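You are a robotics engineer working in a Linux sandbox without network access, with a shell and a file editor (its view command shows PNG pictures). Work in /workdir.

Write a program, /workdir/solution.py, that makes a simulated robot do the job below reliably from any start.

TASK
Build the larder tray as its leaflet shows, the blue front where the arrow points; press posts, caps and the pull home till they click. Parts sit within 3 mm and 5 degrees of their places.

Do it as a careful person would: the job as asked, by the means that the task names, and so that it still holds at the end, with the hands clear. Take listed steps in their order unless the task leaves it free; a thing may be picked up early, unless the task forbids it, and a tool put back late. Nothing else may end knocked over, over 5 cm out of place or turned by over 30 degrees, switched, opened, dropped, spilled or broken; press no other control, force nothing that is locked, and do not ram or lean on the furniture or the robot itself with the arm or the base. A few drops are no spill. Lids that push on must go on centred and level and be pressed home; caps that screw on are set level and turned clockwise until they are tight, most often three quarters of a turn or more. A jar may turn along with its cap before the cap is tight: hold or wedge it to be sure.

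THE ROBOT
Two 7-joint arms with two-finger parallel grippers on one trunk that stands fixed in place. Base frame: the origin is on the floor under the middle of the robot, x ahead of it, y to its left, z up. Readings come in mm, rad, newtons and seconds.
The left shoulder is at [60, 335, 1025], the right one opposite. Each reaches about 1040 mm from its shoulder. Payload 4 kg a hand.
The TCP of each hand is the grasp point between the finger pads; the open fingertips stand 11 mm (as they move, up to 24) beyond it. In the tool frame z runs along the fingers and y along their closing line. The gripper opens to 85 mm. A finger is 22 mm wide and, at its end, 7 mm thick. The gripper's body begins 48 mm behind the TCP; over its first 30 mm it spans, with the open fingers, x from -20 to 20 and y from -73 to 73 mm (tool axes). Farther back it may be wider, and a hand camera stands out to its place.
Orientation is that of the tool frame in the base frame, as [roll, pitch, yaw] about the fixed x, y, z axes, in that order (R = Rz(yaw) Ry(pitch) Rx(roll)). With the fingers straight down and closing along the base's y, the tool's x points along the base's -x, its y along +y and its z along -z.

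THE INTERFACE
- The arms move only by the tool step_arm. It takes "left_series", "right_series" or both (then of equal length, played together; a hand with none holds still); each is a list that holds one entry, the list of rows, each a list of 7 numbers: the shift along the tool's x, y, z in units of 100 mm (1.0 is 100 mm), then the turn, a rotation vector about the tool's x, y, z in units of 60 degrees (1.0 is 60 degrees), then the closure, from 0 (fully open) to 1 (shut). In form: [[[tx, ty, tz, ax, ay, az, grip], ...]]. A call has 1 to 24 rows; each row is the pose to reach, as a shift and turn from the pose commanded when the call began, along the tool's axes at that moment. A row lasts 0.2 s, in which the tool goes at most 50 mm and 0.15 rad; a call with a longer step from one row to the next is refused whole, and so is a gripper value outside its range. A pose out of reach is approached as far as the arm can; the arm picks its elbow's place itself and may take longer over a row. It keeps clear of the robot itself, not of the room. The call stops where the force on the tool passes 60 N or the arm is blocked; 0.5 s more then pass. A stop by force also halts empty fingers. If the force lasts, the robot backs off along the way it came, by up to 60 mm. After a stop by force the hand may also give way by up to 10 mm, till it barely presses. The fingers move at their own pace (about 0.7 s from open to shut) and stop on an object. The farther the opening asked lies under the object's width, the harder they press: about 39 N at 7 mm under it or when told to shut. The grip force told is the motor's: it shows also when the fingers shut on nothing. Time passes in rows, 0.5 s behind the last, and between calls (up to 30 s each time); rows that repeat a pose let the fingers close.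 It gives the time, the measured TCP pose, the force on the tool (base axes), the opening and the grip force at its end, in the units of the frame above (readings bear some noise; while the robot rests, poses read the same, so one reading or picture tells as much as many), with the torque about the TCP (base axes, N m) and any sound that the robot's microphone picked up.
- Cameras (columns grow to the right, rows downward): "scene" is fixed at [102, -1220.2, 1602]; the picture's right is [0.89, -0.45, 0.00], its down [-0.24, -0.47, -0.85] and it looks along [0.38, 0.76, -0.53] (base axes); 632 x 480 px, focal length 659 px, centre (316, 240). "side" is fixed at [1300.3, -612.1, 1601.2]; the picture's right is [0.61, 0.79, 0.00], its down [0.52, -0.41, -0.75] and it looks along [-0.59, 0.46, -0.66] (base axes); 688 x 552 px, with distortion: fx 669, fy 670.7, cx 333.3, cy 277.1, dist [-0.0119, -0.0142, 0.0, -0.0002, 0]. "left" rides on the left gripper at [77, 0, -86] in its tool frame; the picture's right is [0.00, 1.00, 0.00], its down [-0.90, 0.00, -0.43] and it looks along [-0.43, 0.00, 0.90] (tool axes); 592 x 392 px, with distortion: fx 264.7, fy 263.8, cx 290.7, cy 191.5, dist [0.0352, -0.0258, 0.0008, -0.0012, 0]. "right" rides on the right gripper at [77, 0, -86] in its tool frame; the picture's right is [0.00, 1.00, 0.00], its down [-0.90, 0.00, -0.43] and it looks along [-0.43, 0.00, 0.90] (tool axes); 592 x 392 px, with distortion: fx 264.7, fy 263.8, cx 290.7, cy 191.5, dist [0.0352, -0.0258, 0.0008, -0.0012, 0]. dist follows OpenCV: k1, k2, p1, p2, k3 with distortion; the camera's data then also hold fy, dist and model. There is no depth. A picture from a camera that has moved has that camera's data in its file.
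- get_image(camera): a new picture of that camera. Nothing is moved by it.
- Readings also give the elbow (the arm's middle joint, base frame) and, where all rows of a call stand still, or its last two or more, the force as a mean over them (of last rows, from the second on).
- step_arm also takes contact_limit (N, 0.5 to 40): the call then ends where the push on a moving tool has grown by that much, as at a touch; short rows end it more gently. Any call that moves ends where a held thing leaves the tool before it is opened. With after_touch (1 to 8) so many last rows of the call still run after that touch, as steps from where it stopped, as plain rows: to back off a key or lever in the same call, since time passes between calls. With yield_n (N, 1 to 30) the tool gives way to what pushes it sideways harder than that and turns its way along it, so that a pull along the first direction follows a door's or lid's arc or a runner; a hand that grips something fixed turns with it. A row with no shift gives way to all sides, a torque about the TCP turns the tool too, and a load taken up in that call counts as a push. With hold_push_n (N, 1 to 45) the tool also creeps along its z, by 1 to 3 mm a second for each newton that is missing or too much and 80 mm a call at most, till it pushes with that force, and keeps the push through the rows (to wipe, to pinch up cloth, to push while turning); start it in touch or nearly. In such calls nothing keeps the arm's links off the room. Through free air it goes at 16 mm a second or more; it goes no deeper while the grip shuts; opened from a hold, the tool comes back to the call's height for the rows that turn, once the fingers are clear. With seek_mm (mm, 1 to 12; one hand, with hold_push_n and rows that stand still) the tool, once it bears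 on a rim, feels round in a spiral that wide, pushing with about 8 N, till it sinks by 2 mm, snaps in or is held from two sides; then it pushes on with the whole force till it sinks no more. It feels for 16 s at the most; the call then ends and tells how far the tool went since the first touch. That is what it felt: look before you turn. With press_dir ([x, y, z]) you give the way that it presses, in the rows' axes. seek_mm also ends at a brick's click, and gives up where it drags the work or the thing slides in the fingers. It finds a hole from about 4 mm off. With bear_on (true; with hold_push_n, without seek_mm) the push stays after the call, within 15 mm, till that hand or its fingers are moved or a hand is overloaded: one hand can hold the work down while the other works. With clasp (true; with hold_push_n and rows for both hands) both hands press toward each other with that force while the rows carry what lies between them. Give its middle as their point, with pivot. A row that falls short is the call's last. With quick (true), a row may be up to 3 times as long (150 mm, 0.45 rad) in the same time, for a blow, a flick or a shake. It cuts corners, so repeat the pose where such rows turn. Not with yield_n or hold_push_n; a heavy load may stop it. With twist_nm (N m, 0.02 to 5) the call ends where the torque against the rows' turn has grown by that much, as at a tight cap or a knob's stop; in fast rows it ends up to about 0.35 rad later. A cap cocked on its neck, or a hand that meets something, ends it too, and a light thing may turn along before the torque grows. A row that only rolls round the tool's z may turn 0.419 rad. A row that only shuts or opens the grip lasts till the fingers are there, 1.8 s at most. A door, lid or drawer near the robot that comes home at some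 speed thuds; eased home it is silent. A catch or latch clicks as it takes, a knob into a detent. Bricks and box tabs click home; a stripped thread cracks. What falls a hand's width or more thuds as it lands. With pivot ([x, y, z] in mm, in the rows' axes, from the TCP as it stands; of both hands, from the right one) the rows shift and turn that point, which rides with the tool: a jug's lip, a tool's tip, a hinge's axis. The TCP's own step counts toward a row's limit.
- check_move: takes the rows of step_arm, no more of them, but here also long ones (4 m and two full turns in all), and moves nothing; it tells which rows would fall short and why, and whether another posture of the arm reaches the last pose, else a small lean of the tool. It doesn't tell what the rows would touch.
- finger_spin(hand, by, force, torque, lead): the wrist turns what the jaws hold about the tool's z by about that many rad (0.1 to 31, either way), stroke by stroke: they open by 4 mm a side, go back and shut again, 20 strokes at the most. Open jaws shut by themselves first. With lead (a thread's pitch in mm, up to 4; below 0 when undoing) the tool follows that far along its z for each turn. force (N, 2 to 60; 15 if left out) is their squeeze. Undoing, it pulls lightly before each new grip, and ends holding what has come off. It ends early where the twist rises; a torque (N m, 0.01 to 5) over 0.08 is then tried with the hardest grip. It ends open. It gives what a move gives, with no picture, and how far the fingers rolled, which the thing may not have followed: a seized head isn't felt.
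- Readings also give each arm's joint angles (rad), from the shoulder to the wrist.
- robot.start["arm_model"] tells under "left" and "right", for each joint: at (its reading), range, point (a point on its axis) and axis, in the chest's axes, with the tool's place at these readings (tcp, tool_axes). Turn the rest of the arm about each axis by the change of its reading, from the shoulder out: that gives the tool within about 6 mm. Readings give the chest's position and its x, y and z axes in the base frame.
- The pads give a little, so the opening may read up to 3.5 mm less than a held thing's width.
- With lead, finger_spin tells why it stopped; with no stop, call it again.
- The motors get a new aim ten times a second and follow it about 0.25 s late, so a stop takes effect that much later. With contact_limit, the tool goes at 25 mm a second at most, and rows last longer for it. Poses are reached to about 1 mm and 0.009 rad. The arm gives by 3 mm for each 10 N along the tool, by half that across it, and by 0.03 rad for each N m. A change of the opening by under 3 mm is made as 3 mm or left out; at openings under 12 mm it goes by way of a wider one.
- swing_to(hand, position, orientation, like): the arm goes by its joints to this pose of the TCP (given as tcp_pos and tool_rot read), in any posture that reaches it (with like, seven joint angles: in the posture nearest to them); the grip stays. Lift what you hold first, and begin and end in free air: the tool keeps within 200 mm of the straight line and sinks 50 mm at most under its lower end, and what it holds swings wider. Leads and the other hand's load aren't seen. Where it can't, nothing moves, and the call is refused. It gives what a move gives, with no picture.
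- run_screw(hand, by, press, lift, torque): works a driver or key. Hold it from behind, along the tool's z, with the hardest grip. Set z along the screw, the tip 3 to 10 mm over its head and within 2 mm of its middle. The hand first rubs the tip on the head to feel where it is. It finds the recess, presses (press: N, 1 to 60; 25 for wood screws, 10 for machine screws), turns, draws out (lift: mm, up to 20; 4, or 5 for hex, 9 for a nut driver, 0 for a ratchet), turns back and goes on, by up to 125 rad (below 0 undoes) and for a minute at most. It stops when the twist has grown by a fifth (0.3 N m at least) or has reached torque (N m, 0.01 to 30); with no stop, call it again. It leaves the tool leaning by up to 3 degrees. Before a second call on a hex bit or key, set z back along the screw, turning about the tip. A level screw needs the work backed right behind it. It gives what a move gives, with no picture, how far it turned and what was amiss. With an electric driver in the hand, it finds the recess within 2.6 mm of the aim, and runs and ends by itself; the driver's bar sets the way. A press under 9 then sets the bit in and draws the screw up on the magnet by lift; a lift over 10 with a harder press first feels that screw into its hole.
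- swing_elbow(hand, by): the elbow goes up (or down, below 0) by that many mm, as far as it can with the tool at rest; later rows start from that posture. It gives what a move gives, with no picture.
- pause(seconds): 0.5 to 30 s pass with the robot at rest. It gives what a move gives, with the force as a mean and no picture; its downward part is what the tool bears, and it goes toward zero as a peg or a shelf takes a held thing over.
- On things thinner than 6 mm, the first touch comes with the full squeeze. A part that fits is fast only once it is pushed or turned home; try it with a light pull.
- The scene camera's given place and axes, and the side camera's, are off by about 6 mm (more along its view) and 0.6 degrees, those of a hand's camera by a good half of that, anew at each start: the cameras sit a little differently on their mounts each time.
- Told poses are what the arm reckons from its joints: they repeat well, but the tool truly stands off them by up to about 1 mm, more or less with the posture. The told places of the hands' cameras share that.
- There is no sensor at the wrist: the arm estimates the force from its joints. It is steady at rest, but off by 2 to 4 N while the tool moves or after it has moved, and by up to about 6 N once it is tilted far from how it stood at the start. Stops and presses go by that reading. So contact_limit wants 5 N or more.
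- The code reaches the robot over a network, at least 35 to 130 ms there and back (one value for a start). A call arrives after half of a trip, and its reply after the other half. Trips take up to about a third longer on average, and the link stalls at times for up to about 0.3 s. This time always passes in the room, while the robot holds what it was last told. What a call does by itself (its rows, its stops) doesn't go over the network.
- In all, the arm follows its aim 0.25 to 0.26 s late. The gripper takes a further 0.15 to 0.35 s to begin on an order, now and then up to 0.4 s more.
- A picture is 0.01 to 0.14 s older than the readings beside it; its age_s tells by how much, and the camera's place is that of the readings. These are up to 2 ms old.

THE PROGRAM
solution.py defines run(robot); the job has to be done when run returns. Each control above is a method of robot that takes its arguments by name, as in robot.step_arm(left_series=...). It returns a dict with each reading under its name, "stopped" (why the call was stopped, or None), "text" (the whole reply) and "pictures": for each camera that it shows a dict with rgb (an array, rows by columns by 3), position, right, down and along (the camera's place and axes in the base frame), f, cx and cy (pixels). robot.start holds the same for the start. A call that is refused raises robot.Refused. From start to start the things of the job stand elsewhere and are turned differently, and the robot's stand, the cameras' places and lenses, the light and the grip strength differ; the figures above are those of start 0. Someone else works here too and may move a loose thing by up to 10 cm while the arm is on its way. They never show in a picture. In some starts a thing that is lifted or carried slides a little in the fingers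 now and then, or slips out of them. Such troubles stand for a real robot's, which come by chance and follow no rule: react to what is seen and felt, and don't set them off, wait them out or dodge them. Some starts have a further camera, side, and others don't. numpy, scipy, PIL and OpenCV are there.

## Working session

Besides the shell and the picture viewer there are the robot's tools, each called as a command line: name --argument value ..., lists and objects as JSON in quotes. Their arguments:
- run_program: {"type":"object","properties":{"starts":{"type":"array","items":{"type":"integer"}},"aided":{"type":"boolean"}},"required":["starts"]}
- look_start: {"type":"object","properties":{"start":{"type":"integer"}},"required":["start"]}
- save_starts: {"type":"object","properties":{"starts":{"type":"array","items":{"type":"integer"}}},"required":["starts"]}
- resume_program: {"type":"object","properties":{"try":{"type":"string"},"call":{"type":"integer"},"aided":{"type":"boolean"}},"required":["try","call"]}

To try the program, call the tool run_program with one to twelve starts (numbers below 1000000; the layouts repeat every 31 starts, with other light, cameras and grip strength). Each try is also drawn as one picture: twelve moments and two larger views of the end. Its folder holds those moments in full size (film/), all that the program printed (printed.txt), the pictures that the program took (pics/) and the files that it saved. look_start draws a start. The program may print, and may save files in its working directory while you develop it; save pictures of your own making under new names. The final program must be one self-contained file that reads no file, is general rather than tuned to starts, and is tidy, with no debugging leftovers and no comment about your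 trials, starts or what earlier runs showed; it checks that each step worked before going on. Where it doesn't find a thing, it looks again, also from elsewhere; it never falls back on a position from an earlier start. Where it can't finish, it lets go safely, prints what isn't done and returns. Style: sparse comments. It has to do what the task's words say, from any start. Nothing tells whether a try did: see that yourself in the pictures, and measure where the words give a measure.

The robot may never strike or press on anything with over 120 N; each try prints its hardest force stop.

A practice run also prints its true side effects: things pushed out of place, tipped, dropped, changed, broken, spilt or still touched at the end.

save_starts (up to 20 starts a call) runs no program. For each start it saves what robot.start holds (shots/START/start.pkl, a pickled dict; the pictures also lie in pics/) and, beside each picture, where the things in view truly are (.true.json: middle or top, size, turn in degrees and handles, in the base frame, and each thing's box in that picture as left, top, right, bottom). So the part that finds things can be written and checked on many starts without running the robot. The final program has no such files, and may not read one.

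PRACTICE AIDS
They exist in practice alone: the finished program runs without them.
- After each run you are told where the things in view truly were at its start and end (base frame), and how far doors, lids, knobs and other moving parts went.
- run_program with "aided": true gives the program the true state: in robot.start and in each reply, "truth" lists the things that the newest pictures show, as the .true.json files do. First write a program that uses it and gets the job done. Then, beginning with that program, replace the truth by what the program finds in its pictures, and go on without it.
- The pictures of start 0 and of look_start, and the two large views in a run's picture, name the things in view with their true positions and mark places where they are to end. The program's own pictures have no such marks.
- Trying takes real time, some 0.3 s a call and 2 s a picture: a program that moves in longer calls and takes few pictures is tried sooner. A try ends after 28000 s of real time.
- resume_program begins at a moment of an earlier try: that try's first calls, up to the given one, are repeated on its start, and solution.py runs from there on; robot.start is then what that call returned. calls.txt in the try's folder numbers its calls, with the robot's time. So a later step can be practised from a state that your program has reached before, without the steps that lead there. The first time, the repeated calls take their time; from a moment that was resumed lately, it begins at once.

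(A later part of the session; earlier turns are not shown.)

```bash
cd /workdir; cat w/src/c_arm.py
```

```text
# ---------------------------------------------------------------- the arms

UPPER_ARM, FOREARM, HAND, REACH = 420.8, 314.4, 309.5, 728
SHOULDER_STIFFNESS = 6e5    # N mm / rad
PARK_JOINTS = [0, 0.12, 0, 1.92, 0, 0.66, 0]


def tip(opening):
    """How far the fingertips stand beyond the TCP."""
    return math.sqrt(57.5 ** 2 - (opening / 2 - 5.7) ** 2) - 33


@functools.lru_cache(None)
def hand_solids(opening):
    """The hand's boxes in the tool frame; the last one holds the camera."""
    h, t = opening / 2, tip(opening)
    swing = math.acos((h - 5.7) / 57.5) - 56.8 * DEG
    solids = []
    for s in SIGNS:
        knuckle, joint = (0, s * (30.6 + 31.7 * math.cos(swing)), 31.7 * math.sin(swing) - 83.5), (0, s * (h + 25.5), t - 49)
        solids += [boxes((-11, 11, s * h, s * (h + 8), t - 38, t)),
                   beam((0, s * (h + 7), t - 4), joint, 9, 6), beam(joint, knuckle, 14, 7),
                   beam((0, s * (h + 7.5), t - 38), (0, s * 13, -78), 20, 7), beam(knuckle, (0, s * 30, -84), 8, 9)]
    return np.concatenate(solids + [boxes(
        (-20, 20, -43, 43, -100, -48), (-39, 39, -27, 27, -200, -85), (-27, 27, -39, 39, -200, -85),
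        (-46, 46, -46, 46, -350, -200), (30, 76, -47, 47, -168, -138), (35, 103, -14, 14, -118, -79))])


def upward(tool):
    """The way up in the plane of the finger pads."""
    return unit([0, 0, 1] - tool[Z, Y] * tool[:3, Y])


def shifted(tool, way, distance):
    return at(*distance * way) @ tool


def aimed(target, distance, orientation):
    """Tool pose that shows the target a little above the picture's middle, clear of the fingers."""
    return at(*(target - apply(orientation @ CAMERA, [0, -0.1 * distance, distance]))) @ orientation


class Link:
    """Calls the robot's controls and listens for clicks."""

    def __init__(self, robot):
        self.robot, self.start, self.clicked = robot, robot.start, False

    def __call__(self, control, **arguments):
        try:
            reply = getattr(self.robot, control)(**arguments)
        except self.robot.Refused as refusal:
            raise Setback(f'{control} was refused: {refusal}') from None
        self.clicked |= bool(re.search('heard:.*(snap|click)', reply['text']))
        return reply


class Arm:
    def __init__(self, robot, name):
        self.robot, self.name = robot, name
        self.side = 1 if name == 'left' else -1
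        joints = robot.start['arm_model'][name]['point']
        self.shoulder = np.add(robot.start['chest position'], [joints[0][0], joints[0][1], joints[1][2]])
        self.park = at(self.shoulder[0] + 420, self.shoulder[1] + 160 * self.side, self.shoulder[2] + 20) @ lean(25)
        self.eye = np.zeros(9)
        self.closure = 0.0
        self.load = self.hold = self.grip = None    # the held part, its measured pose in the tool frame, the planned grip
        self.read(robot.start)
        self.aim = self.pose

    def read(self, reply):
        self.pose = at(*reply[f'{self.name}_tcp_pos'])
        self.pose[:3, :3] = Rotation.from_euler('xyz', reply[f'{self.name}_tool_rot']).as_matrix()
        self.force = np.array(reply[f'{self.name}_ft_force'])
        self.opening = float(np.clip(reply[f'{self.name}_opening'], 0, 85))
        self.joints = np.array(reply[f'{self.name}_joint angles'])
        self.elbow = np.array(reply[f'{self.name}_elbow'])
        if self.load:
            self.load.pose = self.pose @ self.hold

    def hand(self, tool=None, opening=None):
        return (self.pose if tool is None else tool) @ hand_solids(round(self.opening if opening is None else opening))

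    def body(self, tool):
        held = [tool @ self.hold @ self.load.kind.solids] if self.load else []
        return np.concatenate([self.hand(tool), *held])

    def links(self, tool=None):
        """Boxes of the upper arm and forearm, as they stand or as they would for a tool pose."""
        elbow = self.elbow if tool is None else self.elbow_for(tool)
        wrist = apply(self.pose if tool is None else tool, [0, 0, -HAND])
        return np.concatenate([beam(self.shoulder, elbow, 55, 55), beam(elbow, wrist, 50, 50)])

    def whole(self, tool):
        return np.concatenate([self.body(tool), self.links(tool)])

    def stretch(self, tool):
        return tool[:3, 3] - HAND * tool[:3, 2] - self.shoulder

    def elbow_for(self, tool):
        line = self.stretch(tool)
        length = min(norm(line), REACH)
        line /= norm(line)
        up = np.array([0, 0, 1]) - line[Z] * line
        out = (UPPER_ARM ** 2 - FOREARM ** 2 + length ** 2) / (2 * length)
        return self.shoulder + out * line + math.sqrt(max(0, UPPER_ARM ** 2 - out ** 2)) * up / norm(up)

    def reaches(self, tool):
        return 290 < norm(self.stretch(tool)) <= REACH

    def strain(self, tool):
        """How far the wrist must bend upward, bend in all, and twist, in degrees."""
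        line = self.stretch(tool)
        fore = (self.shoulder + line - self.elbow_for(tool)) / FOREARM
        hinge = np.array([-line[Y], line[X], 0]) / math.hypot(line[X], line[Y])
        local = np.array([np.cross(fore, hinge), -hinge, fore]) @ tool[:3, :3]
        return (math.asin(np.clip(local[0, 2], -1, 1)) / DEG, math.acos(np.clip(local[2, 2], -1, 1)) / DEG,
                abs(math.atan2(local[1, 0] - local[0, 1], local[0, 0] + local[1, 1])) / DEG)

    def easy(self, tool):
        return self.reaches(tool) and not self.excess(tool, (50, 108, 125))

    def excess(self, tool, limits):
        return max(0, norm(self.stretch(tool)) - REACH) + np.maximum(0, np.subtract(self.strain(tool), limits)).sum()

    def effort(self, tool):
        raised, _, twist = self.strain(tool)
        slant = math.acos(np.clip(-tool[Z, Z], -1, 1)) / DEG
        return 0.15 * max(0, raised + 10) + 0.15 * max(0, twist - 45) + 0.8 * max(0, slant - 52)

    def drawn_in(self, tool):
        """The pose, shifted level towards the shoulder as far as needed to be in reach."""
        line = self.stretch(tool)
        excess = max(0, 1 - math.sqrt(max(0, REACH ** 2 - line[Z] ** 2)) / math.hypot(line[X], line[Y]))
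        return at(*-excess * line[:2]) @ tool

    def sunk(self, tool, force):
        """The pose to aim at for a downward push at this one: the arm gives way about its shoulder."""
        x, y = tool[:2, 3] - self.shoulder[:2]
        frame = at(*self.shoulder) @ turn(Z, math.atan2(y, x) / DEG)
        return about(frame, turn(Y, force * math.hypot(x, y) / SHOULDER_STIFFNESS / DEG)) @ tool

    def series(self, poses):
        rows = [[*map(float, between(self.aim, pose) / spread(100, 100, 100, 60, 60, 60)), self.closure] for pose in poses]
        return {f'{self.name}_series': [rows]}

    def can_follow(self, poses):
        text = self.robot('check_move', **self.series(poses[::-math.ceil(len(poses) / 24)][::-1]))['text']
        shortfalls = re.findall(r'short by ([\d.]+) mm and ([\d.]+) rad', text)
        return 'at its end' not in text and all(float(mm) < 3 and float(rad) < 0.02 for mm, rad in shortfalls)

    def tangled(self):
        return self.joints[5] < 0 or (abs(self.joints[[2, 4, 6]]) > [1.3, 1.1, 2.2]).any()

    def move(self, *poses, speed=40, rest=1, touching=False, **options):
        """Goes through the poses in straight lines. Returns True if a contact limit ended the move."""
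        rows = [row for a, b in zip((self.aim, *poses), poses) for row in steps(a, b, speed, 8.2)]
        rows += rows[-1:] * rest
        for first in range(0, len(rows), 24):
            chunk = rows[first:first + 24]
            reply = self.robot('step_arm', **self.series(chunk), **options)
            self.read(reply)
            short = 'out of reach' in reply['text'] and apart(self.pose, chunk[-1])[0] > 1.5
            self.aim = self.pose if reply['stopped'] or short else chunk[-1]
            if self.load and (self.opening < 1.5 or 'left the tool' in reply['text']):
                name, self.load = self.load.name, None
                raise Setback(f'{name} slipped out of the fingers')
            if reply['stopped'] and 'contact_limit' in options:
                return True
            if reply['stopped'] or short:
                raise Setback(f'the {self.name} arm was stopped ({reply["stopped"] or "out of reach"})')
        if rest and not touching:
            # The robot's own aim is not told: follow it through the readings, averaging out joint friction.
            distance, angle = apart(self.aim, self.pose)
            self.aim = self.aim @ rigid(between(self.aim, self.pose) * (1 if distance > 1.5 or angle > 0.5 else 0.4))
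        return False

    def jaws(self, opening):
        self.closure = float(np.clip(1 - opening / 85, 0, 1))
        self.move(self.aim, rest=0)
        if abs(self.opening - opening) > 3:
            self.move(self.aim, rest=2, touching=True)

    def take(self, part, grip):
        """Shuts the jaws on the part; tells whether they hold it."""
        self.jaws(0)
        if -3.5 < self.opening - grip.width < 1.5 + 0.4 * abs(grip.roll):
            self.load, self.hold, self.grip = part, inv(grip.pose), grip
            part.pose = self.pose @ self.hold
        else:
            self.jaws(grip.opening)
        return bool(self.load)

    def let_go(self, way=None):
        self.load = None
        self.jaws(self.opening + 9.5)
        self.move(self.drawn_in(shifted(self.aim, upward(self.aim) if way is None else way, 50)), speed=15)

    def open_wide(self):
        if self.opening < 80 and not self.load:
            self.jaws(85)

    def swing_home(self):
        orientation = Rotation.from_matrix(self.park[:3, :3]).as_euler('xyz')
        self.read(self.robot('swing_to', hand=self.name, position=self.park[:3, 3].tolist(),
                             orientation=orientation.tolist(), like=PARK_JOINTS))
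        self.aim = self.pose
```

```bash
cd /workdir; sed -n 1,420p w/src/d_job.py
```

```text
# ---------------------------------------------------------------- grips

HOVER = 14    # over the first gate, where a held part is measured
POOR_MATCH, GOOD_MATCH = 0.45, 0.72    # shares of a part's edges that are found where they should be
LOOKOUTS = [(-150, -330), (-150, -60), (20, -470), (160, 0), (140, -330), (-150, 300), (20, 470), (140, 330)]
PAD = np.array([(x, 0, -z) for x in np.linspace(-10, 10, 11) for z in np.r_[0.5:8, 9:37:2]])    # from the fingertip


@dataclass(eq=False)
class Grip:
    cost: float
    pose: np.ndarray     # of the tool in the part's frame
    patch: np.ndarray    # middle of the contact
    roll: float          # of the hand against the part, till the jaws have turned it
    width: float
    opening: float

    def __post_init__(self):
        self.approach = about(self.patch, turn(X, self.roll)) @ self.pose


@dataclass
class Plan:
    cost: float
    arm: Arm
    grip: Grip
    goal: np.ndarray = None    # None if the part must change hands first
    way: np.ndarray = None     # from the part to where the hand comes from
    lift: np.ndarray = None


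def cheapest(plans):
    return min(filter(None, plans), key=lambda plan: plan.cost, default=None)


@functools.lru_cache(None)
def grip_pose(kind, pitch, depth):
    """Tool pose in the part's frame with the pads centred on it, and the middle of their contact."""
    length = tip(kind.thick)
    tool = at(0, 0, kind.top - depth + 11 * abs(math.sin(pitch * DEG))) @ lean(pitch) @ at(z=-length)
    pad = apply(tool, [(x, 0, length - z) for x in np.linspace(-11, 11, 12) for z in np.linspace(0, 37, 25)])
    patch = pad[(pad[:, Z] < kind.top) & (pad[:, Z] > kind.low[Z])].mean(0)
    return at(-patch[X]) @ tool, at(z=patch[Z])


@functools.lru_cache(None)
def grips(kind):
    """The grips from above with which a part can be mounted."""
    sides, found = [turn(Z, angle) for angle in ((0, 180) if len(kind.turns) < 4 else kind.turns)], []
    sides += [CAP_FLIP @ side for side in sides if kind is CAP]
    for pitch, depth, offset, side, roll in itertools.product(kind.pitches, kind.depths, kind.offsets, sides, kind.rolls):
        tool, patch = side @ at(offset) @ np.array(grip_pose(kind, pitch, depth))
        cost = 0.3 * abs(pitch - 20) + 0.3 * abs(offset) + 26 * (1 - depth / kind.depths[0]) + 1.5 * abs(roll)
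        found.append(Grip(cost, tool, patch, roll, kind.thick, kind.thick + 9 + 0.3 * abs(roll)))
    return found


def odd_grip(kind, numbers):
    """A grip from any side, or None. Numbers in [-1, 1] choose its axis, side, place, direction, roll and play."""
    axes = np.nonzero(kind.half < 31)[0]
    axis = axes[int((numbers[0] + 1) / 2.001 * len(axes))]
    point = kind.middle + numbers[2:5] * (kind.half + 1) * (np.arange(3) != axis)
    tips = at(*point) @ (turn(Z, 90), at(), turn(X, 90))[axis] @ turn(Z, 180 * (numbers[1] > 0)) @ turn(Y, 200 * numbers[5])
    width, roll = 2 * kind.half[axis], 65 * numbers[6] * abs(numbers[6])
    touch = np.all([within(apply(tips @ at(y=sign * (width / 2 - 1)), PAD), kind.solids) for sign in SIGNS], 0)
    areas = touch * np.where(PAD[:, Z] > -8, 2, 4)
    if areas.sum() < 60:
        return None
    patch = tips @ at(*np.average(PAD, 0, areas))
    lever = norm(patch[:3, 3] - kind.middle)
    cost = (2000 + 25 * lever) / areas.sum() + 0.1 * lever + abs(roll) * (0.5 if width < 7 else 1.2)
    grip = Grip(cost, tips @ at(z=-tip(width)), patch, roll, width, round(width + 10 + 4 * numbers[7] + 0.2 * abs(roll)))
    hands = np.concatenate([grip.approach @ hand_solids(grip.opening), grip.pose @ hand_solids(round(width) + 4)])
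    return grip if grip.opening <= 85 and gap(hands, kind.solids, 2) > 1.5 else None


def upright(kind, grip):
    """The grip on a part that looks alike several ways up, told so that it comes from above."""
    return replace(grip, pose=min((kind.turned(X, angle) @ grip.pose for angle in kind.tumbles), key=lambda pose: pose[Z, Z]))


def compatible(a, b):
    """Whether two hands can come to these grips, and leave them, one after the other."""
    return all(gap(a.pose @ at(z=-i) @ hand_solids(round(a.width) + 10), b.pose @ at(z=-j) @ hand_solids(round(b.width) + 14)) > room
               for i, j, room in ((0, 0, 7), (0, 30, 7), (30, 0, 7), (90, 0, 30), (0, 80, 30)))


def over_seat(arm, kind, seat, hold, height):
    """Tool pose that holds the part at a height over its seat, or None if that is out of reach.

    At the arm's full stretch a long part leans towards the robot, as far as its play allows.
    """
    engaged = np.clip(kind.gates[-1] - height, 0, kind.top)
    for roll in np.arange(0, math.atan2(kind.play, max(engaged, 12)) / DEG + 0.01, 0.25):
        for sign in SIGNS:
            tool = at(z=height) @ seat @ about(at(z=engaged / 2), turn(X, sign * roll)) @ inv(hold)
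            if arm.reaches(tool):
                return tool
    return None


def release_height(arm, kind, seat, hold, world):
    """How far down the hand can go with the part; a pane slides the rest of the way in its grooves."""
    for height in range(0, 66 if kind is PANE else 1, 3):
        tool = over_seat(arm, kind, seat, hold, height)
        if tool is not None and gap(arm.hand(tool, kind.thick + 9), world) > (5 if kind is PANE else 1.5):
            return height
    return None


def delivery_cost(arm, kind, seat, grip, world, room=6):
    if (seat @ grip)[Z, Z] > -0.3 or norm(arm.stretch(seat @ grip)) > REACH + 30:
        return math.inf
    hover = over_seat(arm, kind, seat, inv(grip), kind.gates[0] + HOVER + 10)
    height = release_height(arm, kind, seat, inv(grip), world) if hover is not None and arm.easy(hover) else None
    if height is None:
        return math.inf
    last = over_seat(arm, kind, seat, inv(grip), height)
    room = min(room, gap(arm.hand(last, kind.thick + 9), world))
    return 0.5 * height + 3 * apart(seat @ grip, last)[1] + 2 * max(0, 6 - room) + arm.effort(last)


# ---------------------------------------------------------------- the job

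class Job:
    def __init__(self, robot):
        self.robot = Link(robot)
        self.arms = [Arm(self.robot, 'left'), Arm(self.robot, 'right')]
        self.base = Thing('base', BASE)
        self.fixtures = Thing('fixtures', FIXTURES, ORANGE)
        self.parts = [Thing(*entry) for entry in LEAFLET]
        self.last_view = {}
        self.handled = None
        self.returning = False
        self.rng = np.random.default_rng(0)
        self.tried = []    # tool poses at which the present step has gripped already

    def other(self, arm):
        return self.arms[arm is self.arms[0]]

    def things(self, *without):
        return [t for t in (self.base, self.fixtures, *self.parts) if t.pose is not None and t not in without]

    def solids(self, *without):
        return np.concatenate([boxes((0, 1, 0, 1, 0, 1))] + [thing.solids for thing in self.things(*without)])

    # -------- moving

    def route(self, arm, goal):
        """Poses that lead to the goal clear of everything: straight, or up, across and down."""
        other = self.other(arm)
        world, rival = self.solids(arm.load), np.concatenate([other.hand(), other.links()])

        def room(tool):
            body = arm.whole(tool)
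            return min(gap(body, world), gap(body, rival) - 12)

        def leg(a, b, needed):
            poses = [arm.drawn_in(pose) for pose in steps(a, b, 13, 2.7)]
            return poses[2::3] + poses[-1:] if all(room(pose) > needed for pose in poses[::-1]) else None

        start = arm.aim
        tight = min(12, room(start) - 1), np.clip(gap(arm.body(goal), world) - 1, 1, 12)
        if room(arm.drawn_in(goal)) <= tight[1]:
            return None
        low = min(start[2, 3], goal[2, 3])
        for height in low + np.arange(0, 360, 20):
            a, b = (at(z=max(0, height - pose[2, 3])) @ pose for pose in (start, goal))
            across = room(arm.drawn_in(a)) > 12 and leg(a, b, 12)
            legs = across and [leg(start, a, tight[0]), across, leg(b, goal, tight[1])]
            if legs and all(legs):
                return legs[0][:len(legs[0]) * (height > start[2, 3])] + across + legs[2][:len(legs[2]) * (height > goal[2, 3])]
        return None

    def try_travel(self, arm, goal):
        if max(apart(arm.aim, goal)) < 1:
            return True
        poses = self.route(arm, goal)
        if not poses or not arm.can_follow(poses):
            return False
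        arm.move(*poses, speed=48)
        return True

    def travel(self, arm, goal):
        if self.try_travel(arm, goal):
            return
        for each in (self.other(arm), arm):
            if each is arm or not each.load:
                self.park(each)
                if self.try_travel(arm, goal):
                    return
        raise Setback(f'no free way for the {arm.name} arm')

    def park(self, arm):
        """Takes the arm out of the way and gives it its plain posture."""
        arrived = self.try_travel(arm, arm.park)
        if not arrived:
            rise = at(z=max(0, arm.park[2, 3] - arm.aim[2, 3]))
            if not any(self.try_travel(arm, arm.drawn_in(at(-back, arm.side * out) @ rise @ arm.aim))
                       for back, out in ((100, 150), (100, 0), (0, 0), (0, -100))):
                raise Setback(f'the {arm.name} arm cannot withdraw')
        if not arm.load and (not arrived or abs(arm.joints[[2, 4, 6]]).max() > 0.9):
            arm.swing_home()

    # -------- looking

    def hands(self, arm):
        return np.concatenate([arm.hand()[:-1], self.other(arm).hand(), self.other(arm).links()])

    def look(self, arm):
        for _ in range(3):
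            picture = self.robot('get_image', camera=arm.name)['pictures'][arm.name]
            if norm(picture['position'] - (arm.pose @ CAMERA)[:3, 3]) < 1.8:
                break
            arm.read(self.robot('pause', seconds=0.5))
        self.last_view[arm] = View(arm, picture, self.hands(arm))
        return self.last_view[arm]

    def overlook(self, point, distance):
        """A picture of the place from above, by the nearer hand if it can get there."""
        for arm in sorted(self.arms, key=lambda arm: norm(arm.shoulder - point)):
            self.park(self.other(arm))
            for pitch in (20, 35):
                if self.try_travel(arm, arm.drawn_in(aimed(point, distance, lean(pitch)))):
                    arm.open_wide()
                    return self.look(arm)
        raise Setback('no hand can look over the table')

    def look_round(self, point, distance, part=None):
        """Pictures of a place from up to three sides."""
        arm = min(self.arms, key=lambda arm: norm(arm.shoulder - point))
        world, screens, options, views, rays = self.solids(), self.solids(part), [], [], []
        for bearing, roll, pitch in itertools.product((-50, -25, 0, 25, 50), (-35, -18, 0, 18, 35), (5, 25, 45, 60)):
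            tool = aimed(point, distance, turn(Z, bearing) @ turn(X, roll) @ lean(pitch))
            eye = (tool @ CAMERA)[:3, 3]
            if arm.easy(tool) and gap(arm.hand(tool, 85), world) > 20:
                blind = hidden(eye, point + CUBE * [10, 10, 2] + [0, 0, 4], screens, 0).mean()
                options.append((tool, unit(eye - point), 300 * blind))

        def cost(option):
            tool, ray, blind = option
            alike = sum(max(0, 55 - math.acos(min(1, ray @ other)) / DEG) for other in rays)
            return arm.effort(tool) + 0.1 * apart(arm.aim, tool)[1] + 60 * abs(ray[Z] - 0.83) + alike + blind

        self.park(self.other(arm))
        if arm.tangled():
            self.park(arm)
        while options and len(views) < 3:
            options.sort(key=cost)
            tool, ray, _ = options.pop(0)
            if self.try_travel(arm, tool):
                arm.open_wide()
                views.append(self.look(arm))
                rays.append(ray)
        return views

    def locate_cap(self, spot):
        """The pose of the cap that lies at the spot, or None."""
        views = self.look_round(spot, 160)
        if len(views) < 2:
            return None
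        cap = Thing('cap', CAP, pose=guess_cap(views, spot, self.base.pose))
        share = adjust(views, [([cap], cap.pose, spread(2, 2, 2, 4, 4, 4))], self.solids, (2.5, 2, 1.5))[cap]
        drop = min(np.arange(-6, 6.1, 0.25), key=lambda z: abs(gap(at(z=-z) @ cap.solids, self.solids())))
        return right_way_up(views, at(z=-drop) @ cap.pose) if share > 0.55 and abs(drop) < 5 else None

    def loose_caps(self):
        """Looks over the table for the caps whose place is not known; returns those whose place then is."""
        caps = [part for part in self.parts if part.kind is CAP and not part.done]
        lost = [cap for cap in caps if cap.pose is None]
        for x, y in LOOKOUTS:
            if lost:
                view = self.overlook(apply(self.base.pose, [x, y, BOARD_TOP]), 330)
                for spot in grey_spots(view, self.base.pose, self.solids()):
                    if lost and all(norm(cap.centre - spot) > 20 for cap in caps if cap not in lost):
                        lost[0].pose = self.locate_cap(spot)
                        lost = [cap for cap in caps if cap.pose is None]
        return [cap for cap in caps if cap not in lost]

    def settle(self, views, part):
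        """Fits a roughly known part, trying it every way up; tells whether it is really there."""
        kind, rough, fits = part.kind, part.pose, []
        adjust(views, [self.tray()], self.solids, (4, 2))
        for flip in (at(), *(kind.turned(axis, 180) for axis in (X, Y, Z))):
            part.pose = rough @ flip
            for sigma in (spread(3, 3, 3, 3, 3, 3), spread(1, 1, 1, 1, 1, 1)):
                sigma[3:] *= np.minimum(1, 50 / np.sqrt(kind.half @ kind.half - kind.half ** 2))
                frame = part.pose @ at(*kind.middle)
                search(views, part, self.solids(part), frame, sigma, 12)
                share = adjust(views, [([part], frame, 2 * sigma)], self.solids, (2.5, 2, 1.5))[part]
            fits.append((share, part.pose))
        share, pose = max(fits, key=lambda fit: fit[0])
        part.pose = max((pose @ kind.turned(X, angle) for angle in kind.tumbles), key=lambda pose: pose[Z, Z])
        if kind is CAP:
            part.pose = right_way_up(views, part.pose)
        return share > 0.55 and gap(part.solids, self.solids(part)) < 6

    def find_again(self, part):
        """Looks for the part round the place where it was last, then all over the table."""
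        frame = self.base.pose
        likely = [frame @ place for place in (part.seat, part.home) if place is not None]
        spots = [] if part.kind is CAP else [(x, y) for x, y in LOOKOUTS]
        if part.pose is not None:
            likely.append(part.pose)
            spots.insert(0, np.clip(apply(inv(frame), part.centre)[:2], *TABLE))
        for x, y in spots:
            part.pose = None
            for distance in (300, 180):
                spot = apply(frame, [x, y, 30]) if part.pose is None else part.centre
                views = self.look_round(spot, distance, part)
                clues = [Clues(view, part, frame, self.things(part)) for view in views]
                part.pose = guess_part(clues, frame, self.solids(part), likely) if clues else None
                if part.pose is None:
                    break
                likely.append(part.pose)
            else:
                if self.settle(views, part):
                    return
        part.pose = None
        if part.kind is not CAP:
            raise Setback(f'{part.name} is lost')

    def sort_panels(self):
        """Takes the blue one of the two panels for the front. Their top edges show the colour best."""
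        back, front = [part for part in self.parts if part.kind is PANEL]
        edge = [[(x, y, PANEL.top) for y in (-2, 0, 2)] for x in range(-70, 41, 5)]
        for distance in (240, 300, 200):
            view = self.overlook((back.centre + front.centre) / 2 + [-20, 0, 45], distance)
            lead = np.median(np.subtract(*(blueness(view.colour(apply(p.pose, edge))).max(1) for p in (front, back))))
            if lead < -0.06:
                back.home, front.home, back.pose, front.pose = front.home, back.home, front.pose, back.pose
            if abs(lead) > 0.06:
                return
        raise Setback('the blue front was not found')

    def find_base(self):
        for arm in self.arms:
            arm.jaws(85)
            arm.swing_home()
        for arm, x, inward in [(arm, x, inward) for x, inward in ((110, 370), (40, 170)) for arm in self.arms]:
            self.travel(arm, at(x, -arm.side * inward, 30) @ arm.park)
            views = [self.look(arm)]
            self.base.pose = guess_base(views[0])
            search(views, self.base, self.solids(self.base), self.base.pose, spread(5, 5, 12, 0, 0, 2))
            group = [self.base], self.base.pose, spread(9, 9, 20, 0, 0, 3)
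            if adjust(views, [group], self.solids, (5, 3, 2))[self.base] > 0.6:
                return views
            self.base.pose = None
            self.park(arm)
        raise Setback('the base plate was not found')

    def calibrate(self):
        """Finds the base plate and, from several views of it, how each camera sits on its hand."""
        views = self.find_base()
        for rise, enough in ((0, 0.7), (40, 0.6)):
            self.lay_out()
            middle = self.base.pose[:3, 3]
            for arm in self.arms:
                spun = [at(*middle + [-75, 40 * arm.side, 165]) @ lean(8) @ turn(Z, spin) for spin in (-60, 60)]
                for tool in [aimed(middle, 280, lean(25)), *spun, aimed(middle, 270, lean(55))]:
                    if self.try_travel(arm, at(z=rise) @ tool):
                        views.append(self.look(arm))
                self.park(arm)
            group = [self.base], self.base.pose, spread(9, 9, 9, 0, 0, 1)
            share = adjust(views, [group], self.solids, (12, 9, 7, 5, 3, 2, 1.5), calibrate=True)[self.base]
            if share > enough and len(views) > 8:
                return self.lay_out()
        raise Setback('the cameras could not be calibrated')

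    def lay_out(self):
        self.fixtures.pose = self.base.pose
        for part in self.parts:
            if part.done or part.home is not None:
                part.pose = self.base.pose @ (part.seat if part.done else part.home)

    def tray(self):
        """The base and the posts that are fast in it, as a group to fit."""
        posts = [part for part in self.parts if part.done and part.kind is POST]
        return [self.base, *posts], self.base.pose, spread(0.8, 0.8, 0, 0, 0, 0.2)

    def fit(self, views, part, frame, sigma, enough=POOR_MATCH):
        """Fits a part near its expected pose, together with the tray; tells whether it was there."""
        adjust(views, [self.tray()], self.solids, (4, 2))
        expected = part.pose
        best = enough, expected
        for widen in (1, 3, 7):
            part.pose = expected
            search(views, part, self.solids(part), frame, sigma * widen, 3 + 3 * widen)
            share = adjust(views, [self.tray(), ([part], frame, sigma * widen)], self.solids, (2.5, 2, 1.5))[part]
            if share > best[0] + 0.03:
                best = share, part.pose
            if best[0] > GOOD_MATCH:
                break
        part.pose = best[1]
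        return best[0] > enough

    def measure(self, arm):
        """Finds how the held part sits in the fingers."""
        part = arm.load
        views = [self.look(each) for each in self.arms]
        if not self.fit(views, part, arm.pose @ at(z=12), spread(2.5, 0.6, 2.5, 0.5, 2, 0.4)):
            raise Setback(f'{part.name} was not seen in the fingers')
        arm.hold = inv(arm.pose) @ part.pose

    def watch(self, arm, part, tools):
        """Sends the other hand to where its camera best shows the part that arm holds at these poses."""
        helper, world = self.other(arm), self.solids(part)
        ghosts = [Thing(part.name, part.kind, pose=tool @ arm.hold) for tool in tools]
        busy = [np.concatenate([arm.hand(tool), arm.links(tool)]) for tool in tools]
        own = [self.last_view[arm].imagined(tool, arm.hand(tool)[:-1]) for tool in tools]
        taken = np.concatenate([*busy, *(ghost.solids for ghost in ghosts), arm.hand(at(z=60) @ tools[0]), arm.links()])
        target, options = np.mean([ghost.centre for ghost in ghosts], 0), []
        for bearing, pitch, distance in itertools.product(range(-30, 106, 15), (48, 60, 72), (210, 260, 330)):
            tool = aimed(target, distance, lean(pitch, -helper.side * bearing))
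            hand = helper.hand(tool, 85)
            if helper.easy(tool) and gap(hand, world) > 15 and gap(np.concatenate([hand, helper.links(tool)]), taken) > 30:
                views = [self.last_view[helper].imagined(tool, np.concatenate([hand[:-1], b])) for b in busy]
                options.append((sum(doubt(pair, ghost, world) for *pair, ghost in zip(own, views, ghosts)), tool))
        helper.open_wide()
        if not any(self.try_travel(helper, tool) for _, tool in sorted(options, key=lambda option: option[0])[:20]):
```

```bash
cd /workdir; sed -n 421,840p w/src/d_job.py
```

```text
            raise Setback(f'{part.name} cannot be watched')

    # -------- handling

    def seats(self, part):
        return [(0, part.seat @ turn(Z, angle)) for angle in part.kind.turns]

    def resting_places(self):
        """Free places on the board for a cap: upright or, at a price, on its edge."""
        turns = [turn(Z, angle) for angle in CAP.turns]
        on_edge = [a @ at(6, 0, CAP.high[X]) @ turn(Y, -90) @ b for a in turns for b in turns]
        spots = [at(-150, y, BOARD_TOP) for y in range(-360, 361, 60)]
        return [(price + 0.04 * abs(spot[1, 3] - best), spot @ pose) for spot in spots
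                if gap(self.base.pose @ spot @ boxes((-25, 25, -38, 38, 2, 30)), self.solids()) > 0
                for price, best, poses in ((0, 0, turns), (60, -300, on_edge)) for pose in poses]

    def repeats(self, tool):
        return sum(max(apart(tool, earlier)) < 18 for earlier in self.tried)

    def plan(self, part, goals, world=None):
        """The easiest way to take the part straight to one of the goals, each a price and a pose in the kit's frame."""
        kind, options, best = part.kind, [], None
        world = self.solids(part) if world is None else world
        for grip, arm in itertools.product(grips(kind), self.arms):
            tool = part.pose @ grip.approach
            if tool[Z, Z] < -0.3 and arm.easy(tool) and arm.reaches(shifted(tool, upward(tool), 60)) and self.repeats(tool) < 3:
                options.append((grip.cost + arm.effort(tool) + 10 * self.repeats(tool), arm, tool, grip))
        for first, arm, tool, grip in sorted(options, key=lambda option: option[0]):
            if best and first >= best.cost:
                break
            way, other = upward(tool), self.other(arm)
            room = min(gap(arm.hand(shifted(tool, way, up), width), world)
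                       for up, width in ((0, grip.opening), (0, grip.width), (25, grip.opening)))
            if room < 1.5 or gap(arm.whole(shifted(tool, way, 60)), other.whole(other.park)) < 35:
                continue
            for price, goal in goals:
                seat = self.base.pose @ goal
                swing = apart(tool, seat @ grip.pose)[1]
                cost = first + price + 0.05 * swing
                if swing < 140 and not (best and cost >= best.cost):
                    cost += delivery_cost(arm, kind, seat, grip.pose, world, room)
                    best = cheapest([best, cost < math.inf and Plan(cost, arm, grip, goal, way, np.array([0, 0, 1]))])
        return best

    def deliveries(self, arm, part, goals):
        """The plans by which the arm could mount the part if it were handed to it, cheapest first."""
        kind, world, plans = part.kind, self.solids(part), []
        for grip, (price, goal) in itertools.product(grips(kind), goals):
            cost = math.inf if grip.roll else grip.cost + price + delivery_cost(arm, kind, self.base.pose @ goal, grip.pose, world)
            if cost < math.inf:
                plans += [Plan(cost, arm, replace(grip, pose=kind.turned(X, angle) @ grip.pose), goal) for angle in kind.tumbles]
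        return sorted(plans, key=lambda plan: plan.cost)

    def rescue(self, part, goals):
        """Searches for a way to lift a part from wherever it has fallen, best so that the other hand can take it over."""
        world, elite = self.solids(part), []
        takers = {arm: self.deliveries(self.other(arm), part, goals)[:300:7] for arm in self.arms}

        def rate(numbers, bar):
            grip, arm = odd_grip(part.kind, numbers), self.arms[int(numbers[8] > 0)]
            if not grip or grip.cost > bar or (part.pose @ grip.approach)[Z, Z] > -0.15:
                return None
            tool = part.pose @ grip.approach
            way, lift, back = -tool[:3, Z], unit([*0.6 * numbers[9:] ** 3, 1]), tool @ at(z=-60)
            strain = sum(arm.excess(pose, (75, 112, 140)) for pose in (tool, back, shifted(tool, lift, 40)))
            cost = grip.cost + arm.effort(tool) + 30 * (1 - lift[Z]) + 40 * self.repeats(tool) + 3 * strain
            if cost > bar:
                return None
            poses = [shifted(tool, way, mm) for mm in (0, 15, 35, 60)] + [at(z=mm) @ back for mm in (20, 50)]
            hands = [arm.hand(pose, grip.opening) for pose in poses]
            hands += [arm.hand(shifted(tool, lift, mm), grip.width + 2) for mm in (0, 12, 30, 55)]
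            room = min(gap(np.concatenate(hands), world, 4), gap(arm.links(back), world, 17) - 13)
            graze = gap(np.concatenate([shifted(part.solids, lift, mm) for mm in (6, 14, 25, 40, 60)]), world, 0)
            sound = room > 0.6 and not strain
            cost += 3 * (4 - room) + 12 * max(0, 1.5 - room) - 4 * graze + 30 * (not sound)
            if cost < bar:
                cost += next((0.3 * plan.cost for plan in takers[arm] if compatible(grip, plan.grip)), 40)
            return cost, numbers, sound and Plan(cost, arm, grip, None, way, lift)

        samples = self.rng.uniform(-1, 1, (12000, 11))
        for size in np.geomspace(0.25, 0.03, 10):
            for numbers in samples:
                rating = rate(numbers, elite[-1][0] if len(elite) == 40 else math.inf)
                elite = sorted(elite + [rating] * bool(rating), key=lambda rating: rating[0])[:40]
            parents = np.array([numbers for _, numbers, _ in elite])[self.rng.integers(len(elite), size=600)]
            samples = np.clip(parents + self.rng.normal(size=parents.shape) * size * (self.rng.random(parents.shape) < 0.5), -1, 1)
        return cheapest(plan for _, _, plan in elite)

    def at_home(self, part):
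        return part.home is not None and norm(apply(self.base.pose @ part.home, part.kind.middle) - part.centre) < 8

    def pick(self, part, goals):
        """Looks at the part from close by, grips it and lifts it. Returns the arm and the goal that its grip suits."""
        self.handled = part
        for _ in range(3):
            plan, before = self.plan(part, goals) or self.rescue(part, goals), part.pose
            if not plan:
                raise Setback(f'{part.name} cannot be gripped')
            arm, grip = plan.arm, plan.grip
            self.tried.append(part.pose @ grip.approach)
            self.park(self.other(arm))
            if arm.tangled():
                self.park(arm)
            arm.jaws(grip.opening)
            self.travel(arm, shifted(part.pose @ grip.approach, plan.way, 60))
            play = ((part.pose, spread(2.5, 1.5, 0.3, 0, 0, 0.7)) if self.at_home(part)
                    else (at(*part.centre), spread(1.2, 1.2, 0.3, 0.3, 0.3, 1)))
            if not self.fit([self.look(arm)], part, *play):
                raise Setback(f'{part.name} was not found')
            if max(apart(before, part.pose)) < 5:
                break
        tool, at_home = part.pose @ grip.approach, self.at_home(part)
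        self.check_wrist(plan, part)
        arm.move(shifted(tool, plan.way, 30), speed=20, rest=0)
        blocked = arm.move(tool, speed=10, contact_limit=10) and apart(arm.pose, tool)[0] > 2.5
        if not blocked and arm.take(part, grip):
            lifts = [arm.drawn_in(shifted(arm.aim, plan.lift, mm)) for mm in range(28, 30 if at_home else 160, 20)]
            free = next((k for k, pose in enumerate(lifts) if gap(arm.body(pose), self.solids(part)) > 12), len(lifts))
            if not arm.move(*lifts[:free + 1], speed=10, contact_limit=8):
                return arm, plan.goal
            arm.move(tool, speed=5, touching=True)
            arm.let_go(plan.way)
            raise Setback(f'{part.name} is stuck')
        arm.move(shifted(tool, plan.way, 50), speed=15)
        raise Setback(f'the fingers missed {part.name}')

    def check_wrist(self, plan, part):
        """A loaded hand cannot change its posture, so the way to the goal must be open before it grips."""
        arm = plan.arm
        if plan.goal is not None:
            over = at(z=max(part.kind.gates) + HOVER) @ self.base.pose @ plan.goal @ plan.grip.pose
            lifted = at(z=max(0, over[Z, 3] - arm.aim[Z, 3])) @ arm.aim
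            if not arm.can_follow([arm.drawn_in(pose) for pose in steps(lifted, over, 48, 8.2)]):
                self.park(arm)
                raise Setback(f'the wrist could not carry {part.name} from there')

    def meetings(self, giver, plans):
        """Yields the giver's pose and a plan for the other hand to take the part from it in the air, easiest first."""
        part, taker, world, options = giver.load, self.other(giver), self.solids(giver.load), []
        spots = self.rng.uniform([-120, -250, 170], [-40, 250, 260], (2500, 3))
        middles = self.base.pose @ rigid(np.c_[spots, Rotation.random(len(spots), self.rng).as_rotvec()])
        for tool in middles @ inv(giver.hold @ at(*part.kind.middle)):
            if giver.easy(tool) and giver.easy(tool @ at(z=-90)) and gap(giver.whole(tool), world) > 25:
                first = giver.effort(tool) + np.dot(apart(giver.aim, tool), (0.03, 0.15))
                for plan in plans:
                    meet = tool @ giver.hold @ plan.grip.pose
                    if taker.easy(meet) and taker.easy(meet @ at(z=-80)):
                        options.append((first + plan.cost + taker.effort(meet) + 40 * self.repeats(meet), tool, meet, plan))
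        for _, tool, meet, plan in sorted(options, key=lambda option: option[0]):
            before, after = taker.whole(meet @ at(z=-80)), giver.whole(tool @ at(z=-90))
            if min(gap(before, giver.links(tool)), gap(after, taker.links(meet)), gap(before, world),
                   gap(taker.links(meet), giver.whole(tool)), gap(giver.links(tool @ at(z=-90)), taker.whole(meet))) > 35:
                yield tool, plan

    def hand_over(self, giver, goals):
        """Passes the held part to the other hand: in a grip for mounting it, else in one that leaves room for that."""
        part, taker = giver.load, self.other(giver)
        self.park(taker)
        for attempt in range(3):
            held = replace(giver.grip, pose=inv(giver.hold))
            plans = (plan for plan in self.deliveries(taker, part, goals) if compatible(held, plan.grip))
            plans = list(itertools.islice(plans, 40))
            if not plans:
                later = self.deliveries(giver, part, goals)[:40]
                odd = filter(None, (odd_grip(part.kind, numbers * (np.arange(8) != 6)) for numbers in self.rng.uniform(-1, 1, (5000, 8))))
                plans = (Plan(grip.cost, taker, grip) for grip in sorted(odd, key=lambda grip: grip.cost)
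                         if compatible(held, grip) and any(compatible(grip, plan.grip) for plan in later))
                plans = list(itertools.islice(plans, 40))
            for tool, plan in itertools.islice(self.meetings(giver, plans), 40):
                if self.try_travel(giver, tool) and self.try_travel(taker, part.pose @ plan.grip.pose @ at(z=-80)):
                    break
            else:
                raise Setback(f'{part.name} cannot change hands')
            self.tried.append(part.pose @ plan.grip.pose)
            taker.jaws(plan.grip.width + 14)
            self.measure(giver)
            if compatible(replace(held, pose=inv(giver.hold)), plan.grip) and max(apart(held.pose, inv(giver.hold))) < 12:
                break
            self.park(taker)
        grip, meet = upright(part.kind, plan.grip), part.pose @ plan.grip.pose
        self.check_wrist(replace(plan, grip=grip), part)
        taker.move(meet @ at(z=-50), speed=15, rest=0)
        if taker.move(meet, speed=10, contact_limit=8) or not taker.take(part, grip):
            taker.move(meet @ at(z=-80), speed=15)
            raise Setback(f'the second hand missed {part.name}')
        giver.let_go(-giver.aim[:3, Z])
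        giver.move(giver.aim @ at(z=-40), speed=20)
        return taker, plan.goal

    def bring(self, arm, goal, goals, gates):
        """Places the held part at the goal; without one, at whichever of the goals suits after a change of hands."""
        for _ in range(3):
            if goal is None:
                arm, goal = self.hand_over(arm, goals)
        if goal is None:
            raise Setback(f'no grip suits {arm.load.name}')
        self.place(arm, goal, gates)

    def skirt(self, arm, goal):
        """Carries a small part round the tray, not across it: no hand could fetch it out of a compartment."""
        start, end = (apply(inv(self.base.pose) @ tool @ arm.hold, arm.load.kind.middle) for tool in (arm.aim, goal))
        corners = [np.array([x, y, end[Z]]) for x in (-135, 135) for y in (-195, 195)]
        ways = [np.array([start, *via, end]) for count in range(3) for via in itertools.permutations(corners, count)]
        inside = boxes((-85, 85, -145, 145, -99, 999))
        way = min(ways, key=lambda way: norm(np.diff(way, axis=0), axis=1).sum() + 100 * (way[:, X] > 100).sum()
                  + 1000 * sum(hidden(a, b[None], inside, 0)[0] for a, b in zip(way, way[1:])))
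        for corner in way[1:-1]:
            self.try_travel(arm, arm.drawn_in(at(*self.base.pose[:3, :3] @ (corner - end)) @ goal))

    def height(self, part, goal):
        """How far the higher end of the part stands over the goal."""
        ends = [(x, 0, 0) for x in (part.kind.low[X], part.kind.high[X])]
        return apply(inv(self.base.pose @ goal) @ part.pose, ends)[:, Z].max()

    def place(self, arm, goal, gates):
        """Lowers the held part to the goal, seeing that it passes each gate, and lets go."""
        part, kind = arm.load, arm.load.kind

        def tool(height, x=0.0, y=0.0, skew=0.0):
            seat = self.base.pose @ goal @ at(x, y) @ turn(Z, skew / max(kind.high[X], 40) / DEG)
            pose = over_seat(arm, kind, seat, arm.hold, height)
            return arm.drawn_in(at(z=height) @ seat @ inv(arm.hold)) if pose is None else pose

        def passed(gate):
            self.measure(arm)
            return self.height(part, goal) < gate - 1.8

        hover, lowest = max(gates, default=8) + HOVER, min(gates, default=8) - 5
        if kind in (CAP, PULL):
            self.skirt(arm, tool(hover))
        self.travel(arm, tool(hover))
        self.watch(arm, part, [tool(hover), tool(lowest)])
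        for _ in range(3):
            self.measure(arm)
            distance, angle = apart(arm.aim, tool(hover))
            arm.move(tool(hover), speed=10)
            if distance < 2.5 and angle < 1:
                break
        for gate in gates:
            for attempt in range(8):
                if attempt:
                    arm.move(at(z=7) @ arm.aim, speed=4, rest=0)
                arm.move(tool(gate + 2), speed=8, rest=2)
                arm.move(tool(gate - 5), speed=1.5, touching=True)
                if passed(gate):
                    break
                if attempt:
                    sizes = np.linspace(0.5, 1.5 + 0.4 * attempt, 22)
                    arm.move(*[tool(gate - 4.5, s * math.cos(k + attempt), s * math.sin(k + attempt), s * math.sin(0.45 * k))
                               for k, s in enumerate(sizes)], tool(gate - 4.5), touching=True)
                    if passed(gate):
                        break
            else:
                raise Setback(f'{part.name} does not go in')
        end = release_height(arm, kind, self.base.pose @ goal, arm.hold, self.solids(part))
        end = end or (-1 if kind is not PANE or end == 0 else lowest - 7)
        arm.move(*[tool(h) for h in np.linspace(lowest, end, 3 + int((lowest - end) / 5))], speed=8, touching=True)
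        arm.let_go()
        part.pose = self.base.pose @ goal

    def homes(self, part):
        return [(0, part.home @ turn(Z, angle)) for angle in part.kind.turns]

    def put_back(self, arm):
        """Returns the held part to its holder."""
        part, grip = arm.load, inv(arm.hold)

        def cost(goal):
            seat = self.base.pose @ goal
            return 0.05 * apart(arm.aim, seat @ grip)[1] + delivery_cost(arm, part.kind, seat, grip, self.solids(part))

        goal = min((goal for _, goal in self.homes(part)), key=cost)
        self.bring(arm, goal if cost(goal) < math.inf else None, self.homes(part), part.kind.holder)

    def set_down(self, arm):
        """Lowers the held part to the table beside the board and lets go."""
        spots = [self.base.pose @ at(x, 510 * arm.side, 120) for x in (-40, -120, 40)]
        spot = max(spots, key=lambda spot: gap(spot @ boxes((-30, 30, -30, 30, -140, 0)), self.solids(arm.load), 8))
        self.travel(arm, arm.drawn_in(at(*spot[:3, 3] - arm.load.centre) @ arm.aim))
        arm.move(arm.drawn_in(at(z=-160) @ arm.aim), speed=10, contact_limit=6)
        arm.let_go()

    def seated(self, part):
        if part.pose is None:
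            return False
        distance, angle = min((apart(self.base.pose @ seat, part.pose) for _, seat in self.seats(part)), key=sum)
        unpressed = 2.3 * bool(part.kind.button)
        return distance < 2.2 + unpressed and angle < 4 + unpressed and self.height(part, part.seat) < 2 + unpressed

    def check(self, part):
        """Looks whether the part sits in its seat."""
        if not self.fit([self.look(arm) for arm in self.arms], part, part.pose, spread(1, 1, 2, 1.5, 1, 0.5)):
            raise Setback(f'{part.name} is not in its place')
        if not self.seated(part):
            raise Setback(f'{part.name} does not sit right')

    def press(self, part):
        """Presses on the part with shut fingertips till it clicks."""
        point, world = apply(part.pose, part.kind.button), self.solids(part)
        options = [(arm, at(*point) @ lean(pitch, heading(self.base.pose) - arm.side * yaw) @ at(11, 0, -tip(0)))
                   for arm in self.arms for pitch in range(15, 55, 5) for yaw in (0, 45, 90)]
        options = [(arm, tool) for arm, tool in options
                   if arm.easy(at(z=25) @ tool) and arm.reaches(tool) and gap(arm.hand(tool, 0), world) > 1.5]
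        if not options:
            raise Setback(f'{part.name} cannot be pressed')
        arm, tool = min(options, key=lambda option: sum(apart(option[0].aim, option[1])))
        self.travel(arm, at(z=25) @ tool)
        arm.jaws(0)
        arm.move(at(z=2) @ tool, speed=8)
        light = arm.sunk(tool, 9)
        arm.move(light, speed=3, touching=True)
        for force in range(17, 68, 5):
            if not self.robot.clicked:
                arm.move(*[arm.sunk(tool, force)] * 2, light, speed=49, touching=True)
        arm.move(at(z=1) @ tool, at(z=40) @ tool, speed=10)
        if not self.robot.clicked:
            raise Setback(f'{part.name} did not click')

    # -------- the steps

    def regrip(self, cap):
        """Sets a cap down in a better place or position."""
        places = self.resting_places()
        self.bring(*self.pick(cap, places), places, ())
        spot, cap.pose = cap.centre, None
        cap.pose = self.locate_cap(spot)

    def clear_caps(self):
        """Moves the caps that no hand could take once the tray stands."""
        tray = self.base.pose @ boxes((-104, 104, -164, 164, 0, 110))
        world = np.concatenate([self.fixtures.solids, tray])
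        for cap in self.loose_caps():
            if not self.plan(cap, self.resting_places(), world) and self.plan(cap, self.resting_places()):
                self.regrip(cap)

    def choose_cap(self, part):
        """The caps are all alike: lets the one that is easiest to bring to this seat be the part."""
        for _ in range(4):
            plans = {cap: self.plan(cap, self.seats(part)) for cap in self.loose_caps()}
            if not plans:
                raise Setback(f'{part.name} was not found')
            if any(plans.values()):
                cap = min(filter(plans.get, plans), key=lambda cap: plans[cap].cost)
                part.pose, cap.pose = cap.pose, part.pose
                return
            self.regrip(max(plans, key=lambda cap: cap.pose[Z, Z]))
        raise Setback(f'{part.name} cannot be brought to its post')

    def mount(self, part):
        self.handled = part
        if not self.seated(part):
            if part.kind is CAP:
                self.choose_cap(part)
            arm, goal = self.pick(part, self.seats(part))
            self.robot.clicked = False
            self.bring(arm, goal, self.seats(part), part.kind.gates)
            part.seat = inv(self.base.pose) @ part.pose
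            self.check(part)
        if part.kind.button:
            if not self.robot.clicked:
                self.press(part)
            part.pose = self.base.pose @ part.seat
        part.done = True

    def recover(self):
        """Frees the hands and finds out where the part is now."""
        for arm in self.arms:
            if gap(arm.body(arm.pose), self.solids(arm.load)) < 15:
                arm.move(arm.drawn_in(shifted(arm.aim, upward(arm.aim), 30)), speed=10, contact_limit=15)
        for arm in self.arms:
            if arm.load and arm.load.home is not None and not self.returning:
                self.returning = True
                self.put_back(arm)
            elif arm.load:
                self.set_down(arm)
        self.returning = False
        if self.handled:
            self.find_again(self.handled)

    def persist(self, step, tries=8):
        """Tries a step till it works, and puts things in order after each setback."""
        self.handled, self.tried = None, []
        for attempt in range(tries):
            try:
                if attempt:
                    self.recover()
                return step()
            except Setback as setback:
                print(f'Setback: {setback}')
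        raise Setback('too many setbacks in one step')

    def build(self):
        self.calibrate()
        self.persist(self.sort_panels)
        self.persist(self.clear_caps)
        for part in self.parts:
            self.persist(functools.partial(self.mount, part))

    def withdraw(self, arm):
        if arm.load:
            self.set_down(arm)
        self.park(arm)


def run(robot):
    job = Job(robot)
    for step in (job.build, *(functools.partial(job.withdraw, arm) for arm in job.arms)):
        try:
            step()
        except Exception as error:
            print(f'Stopped: {error}')
    missing = [part.name for part in job.parts if not part.done]
    print(f'Not done: {", ".join(missing)}' if missing else 'The tray is built.')
```

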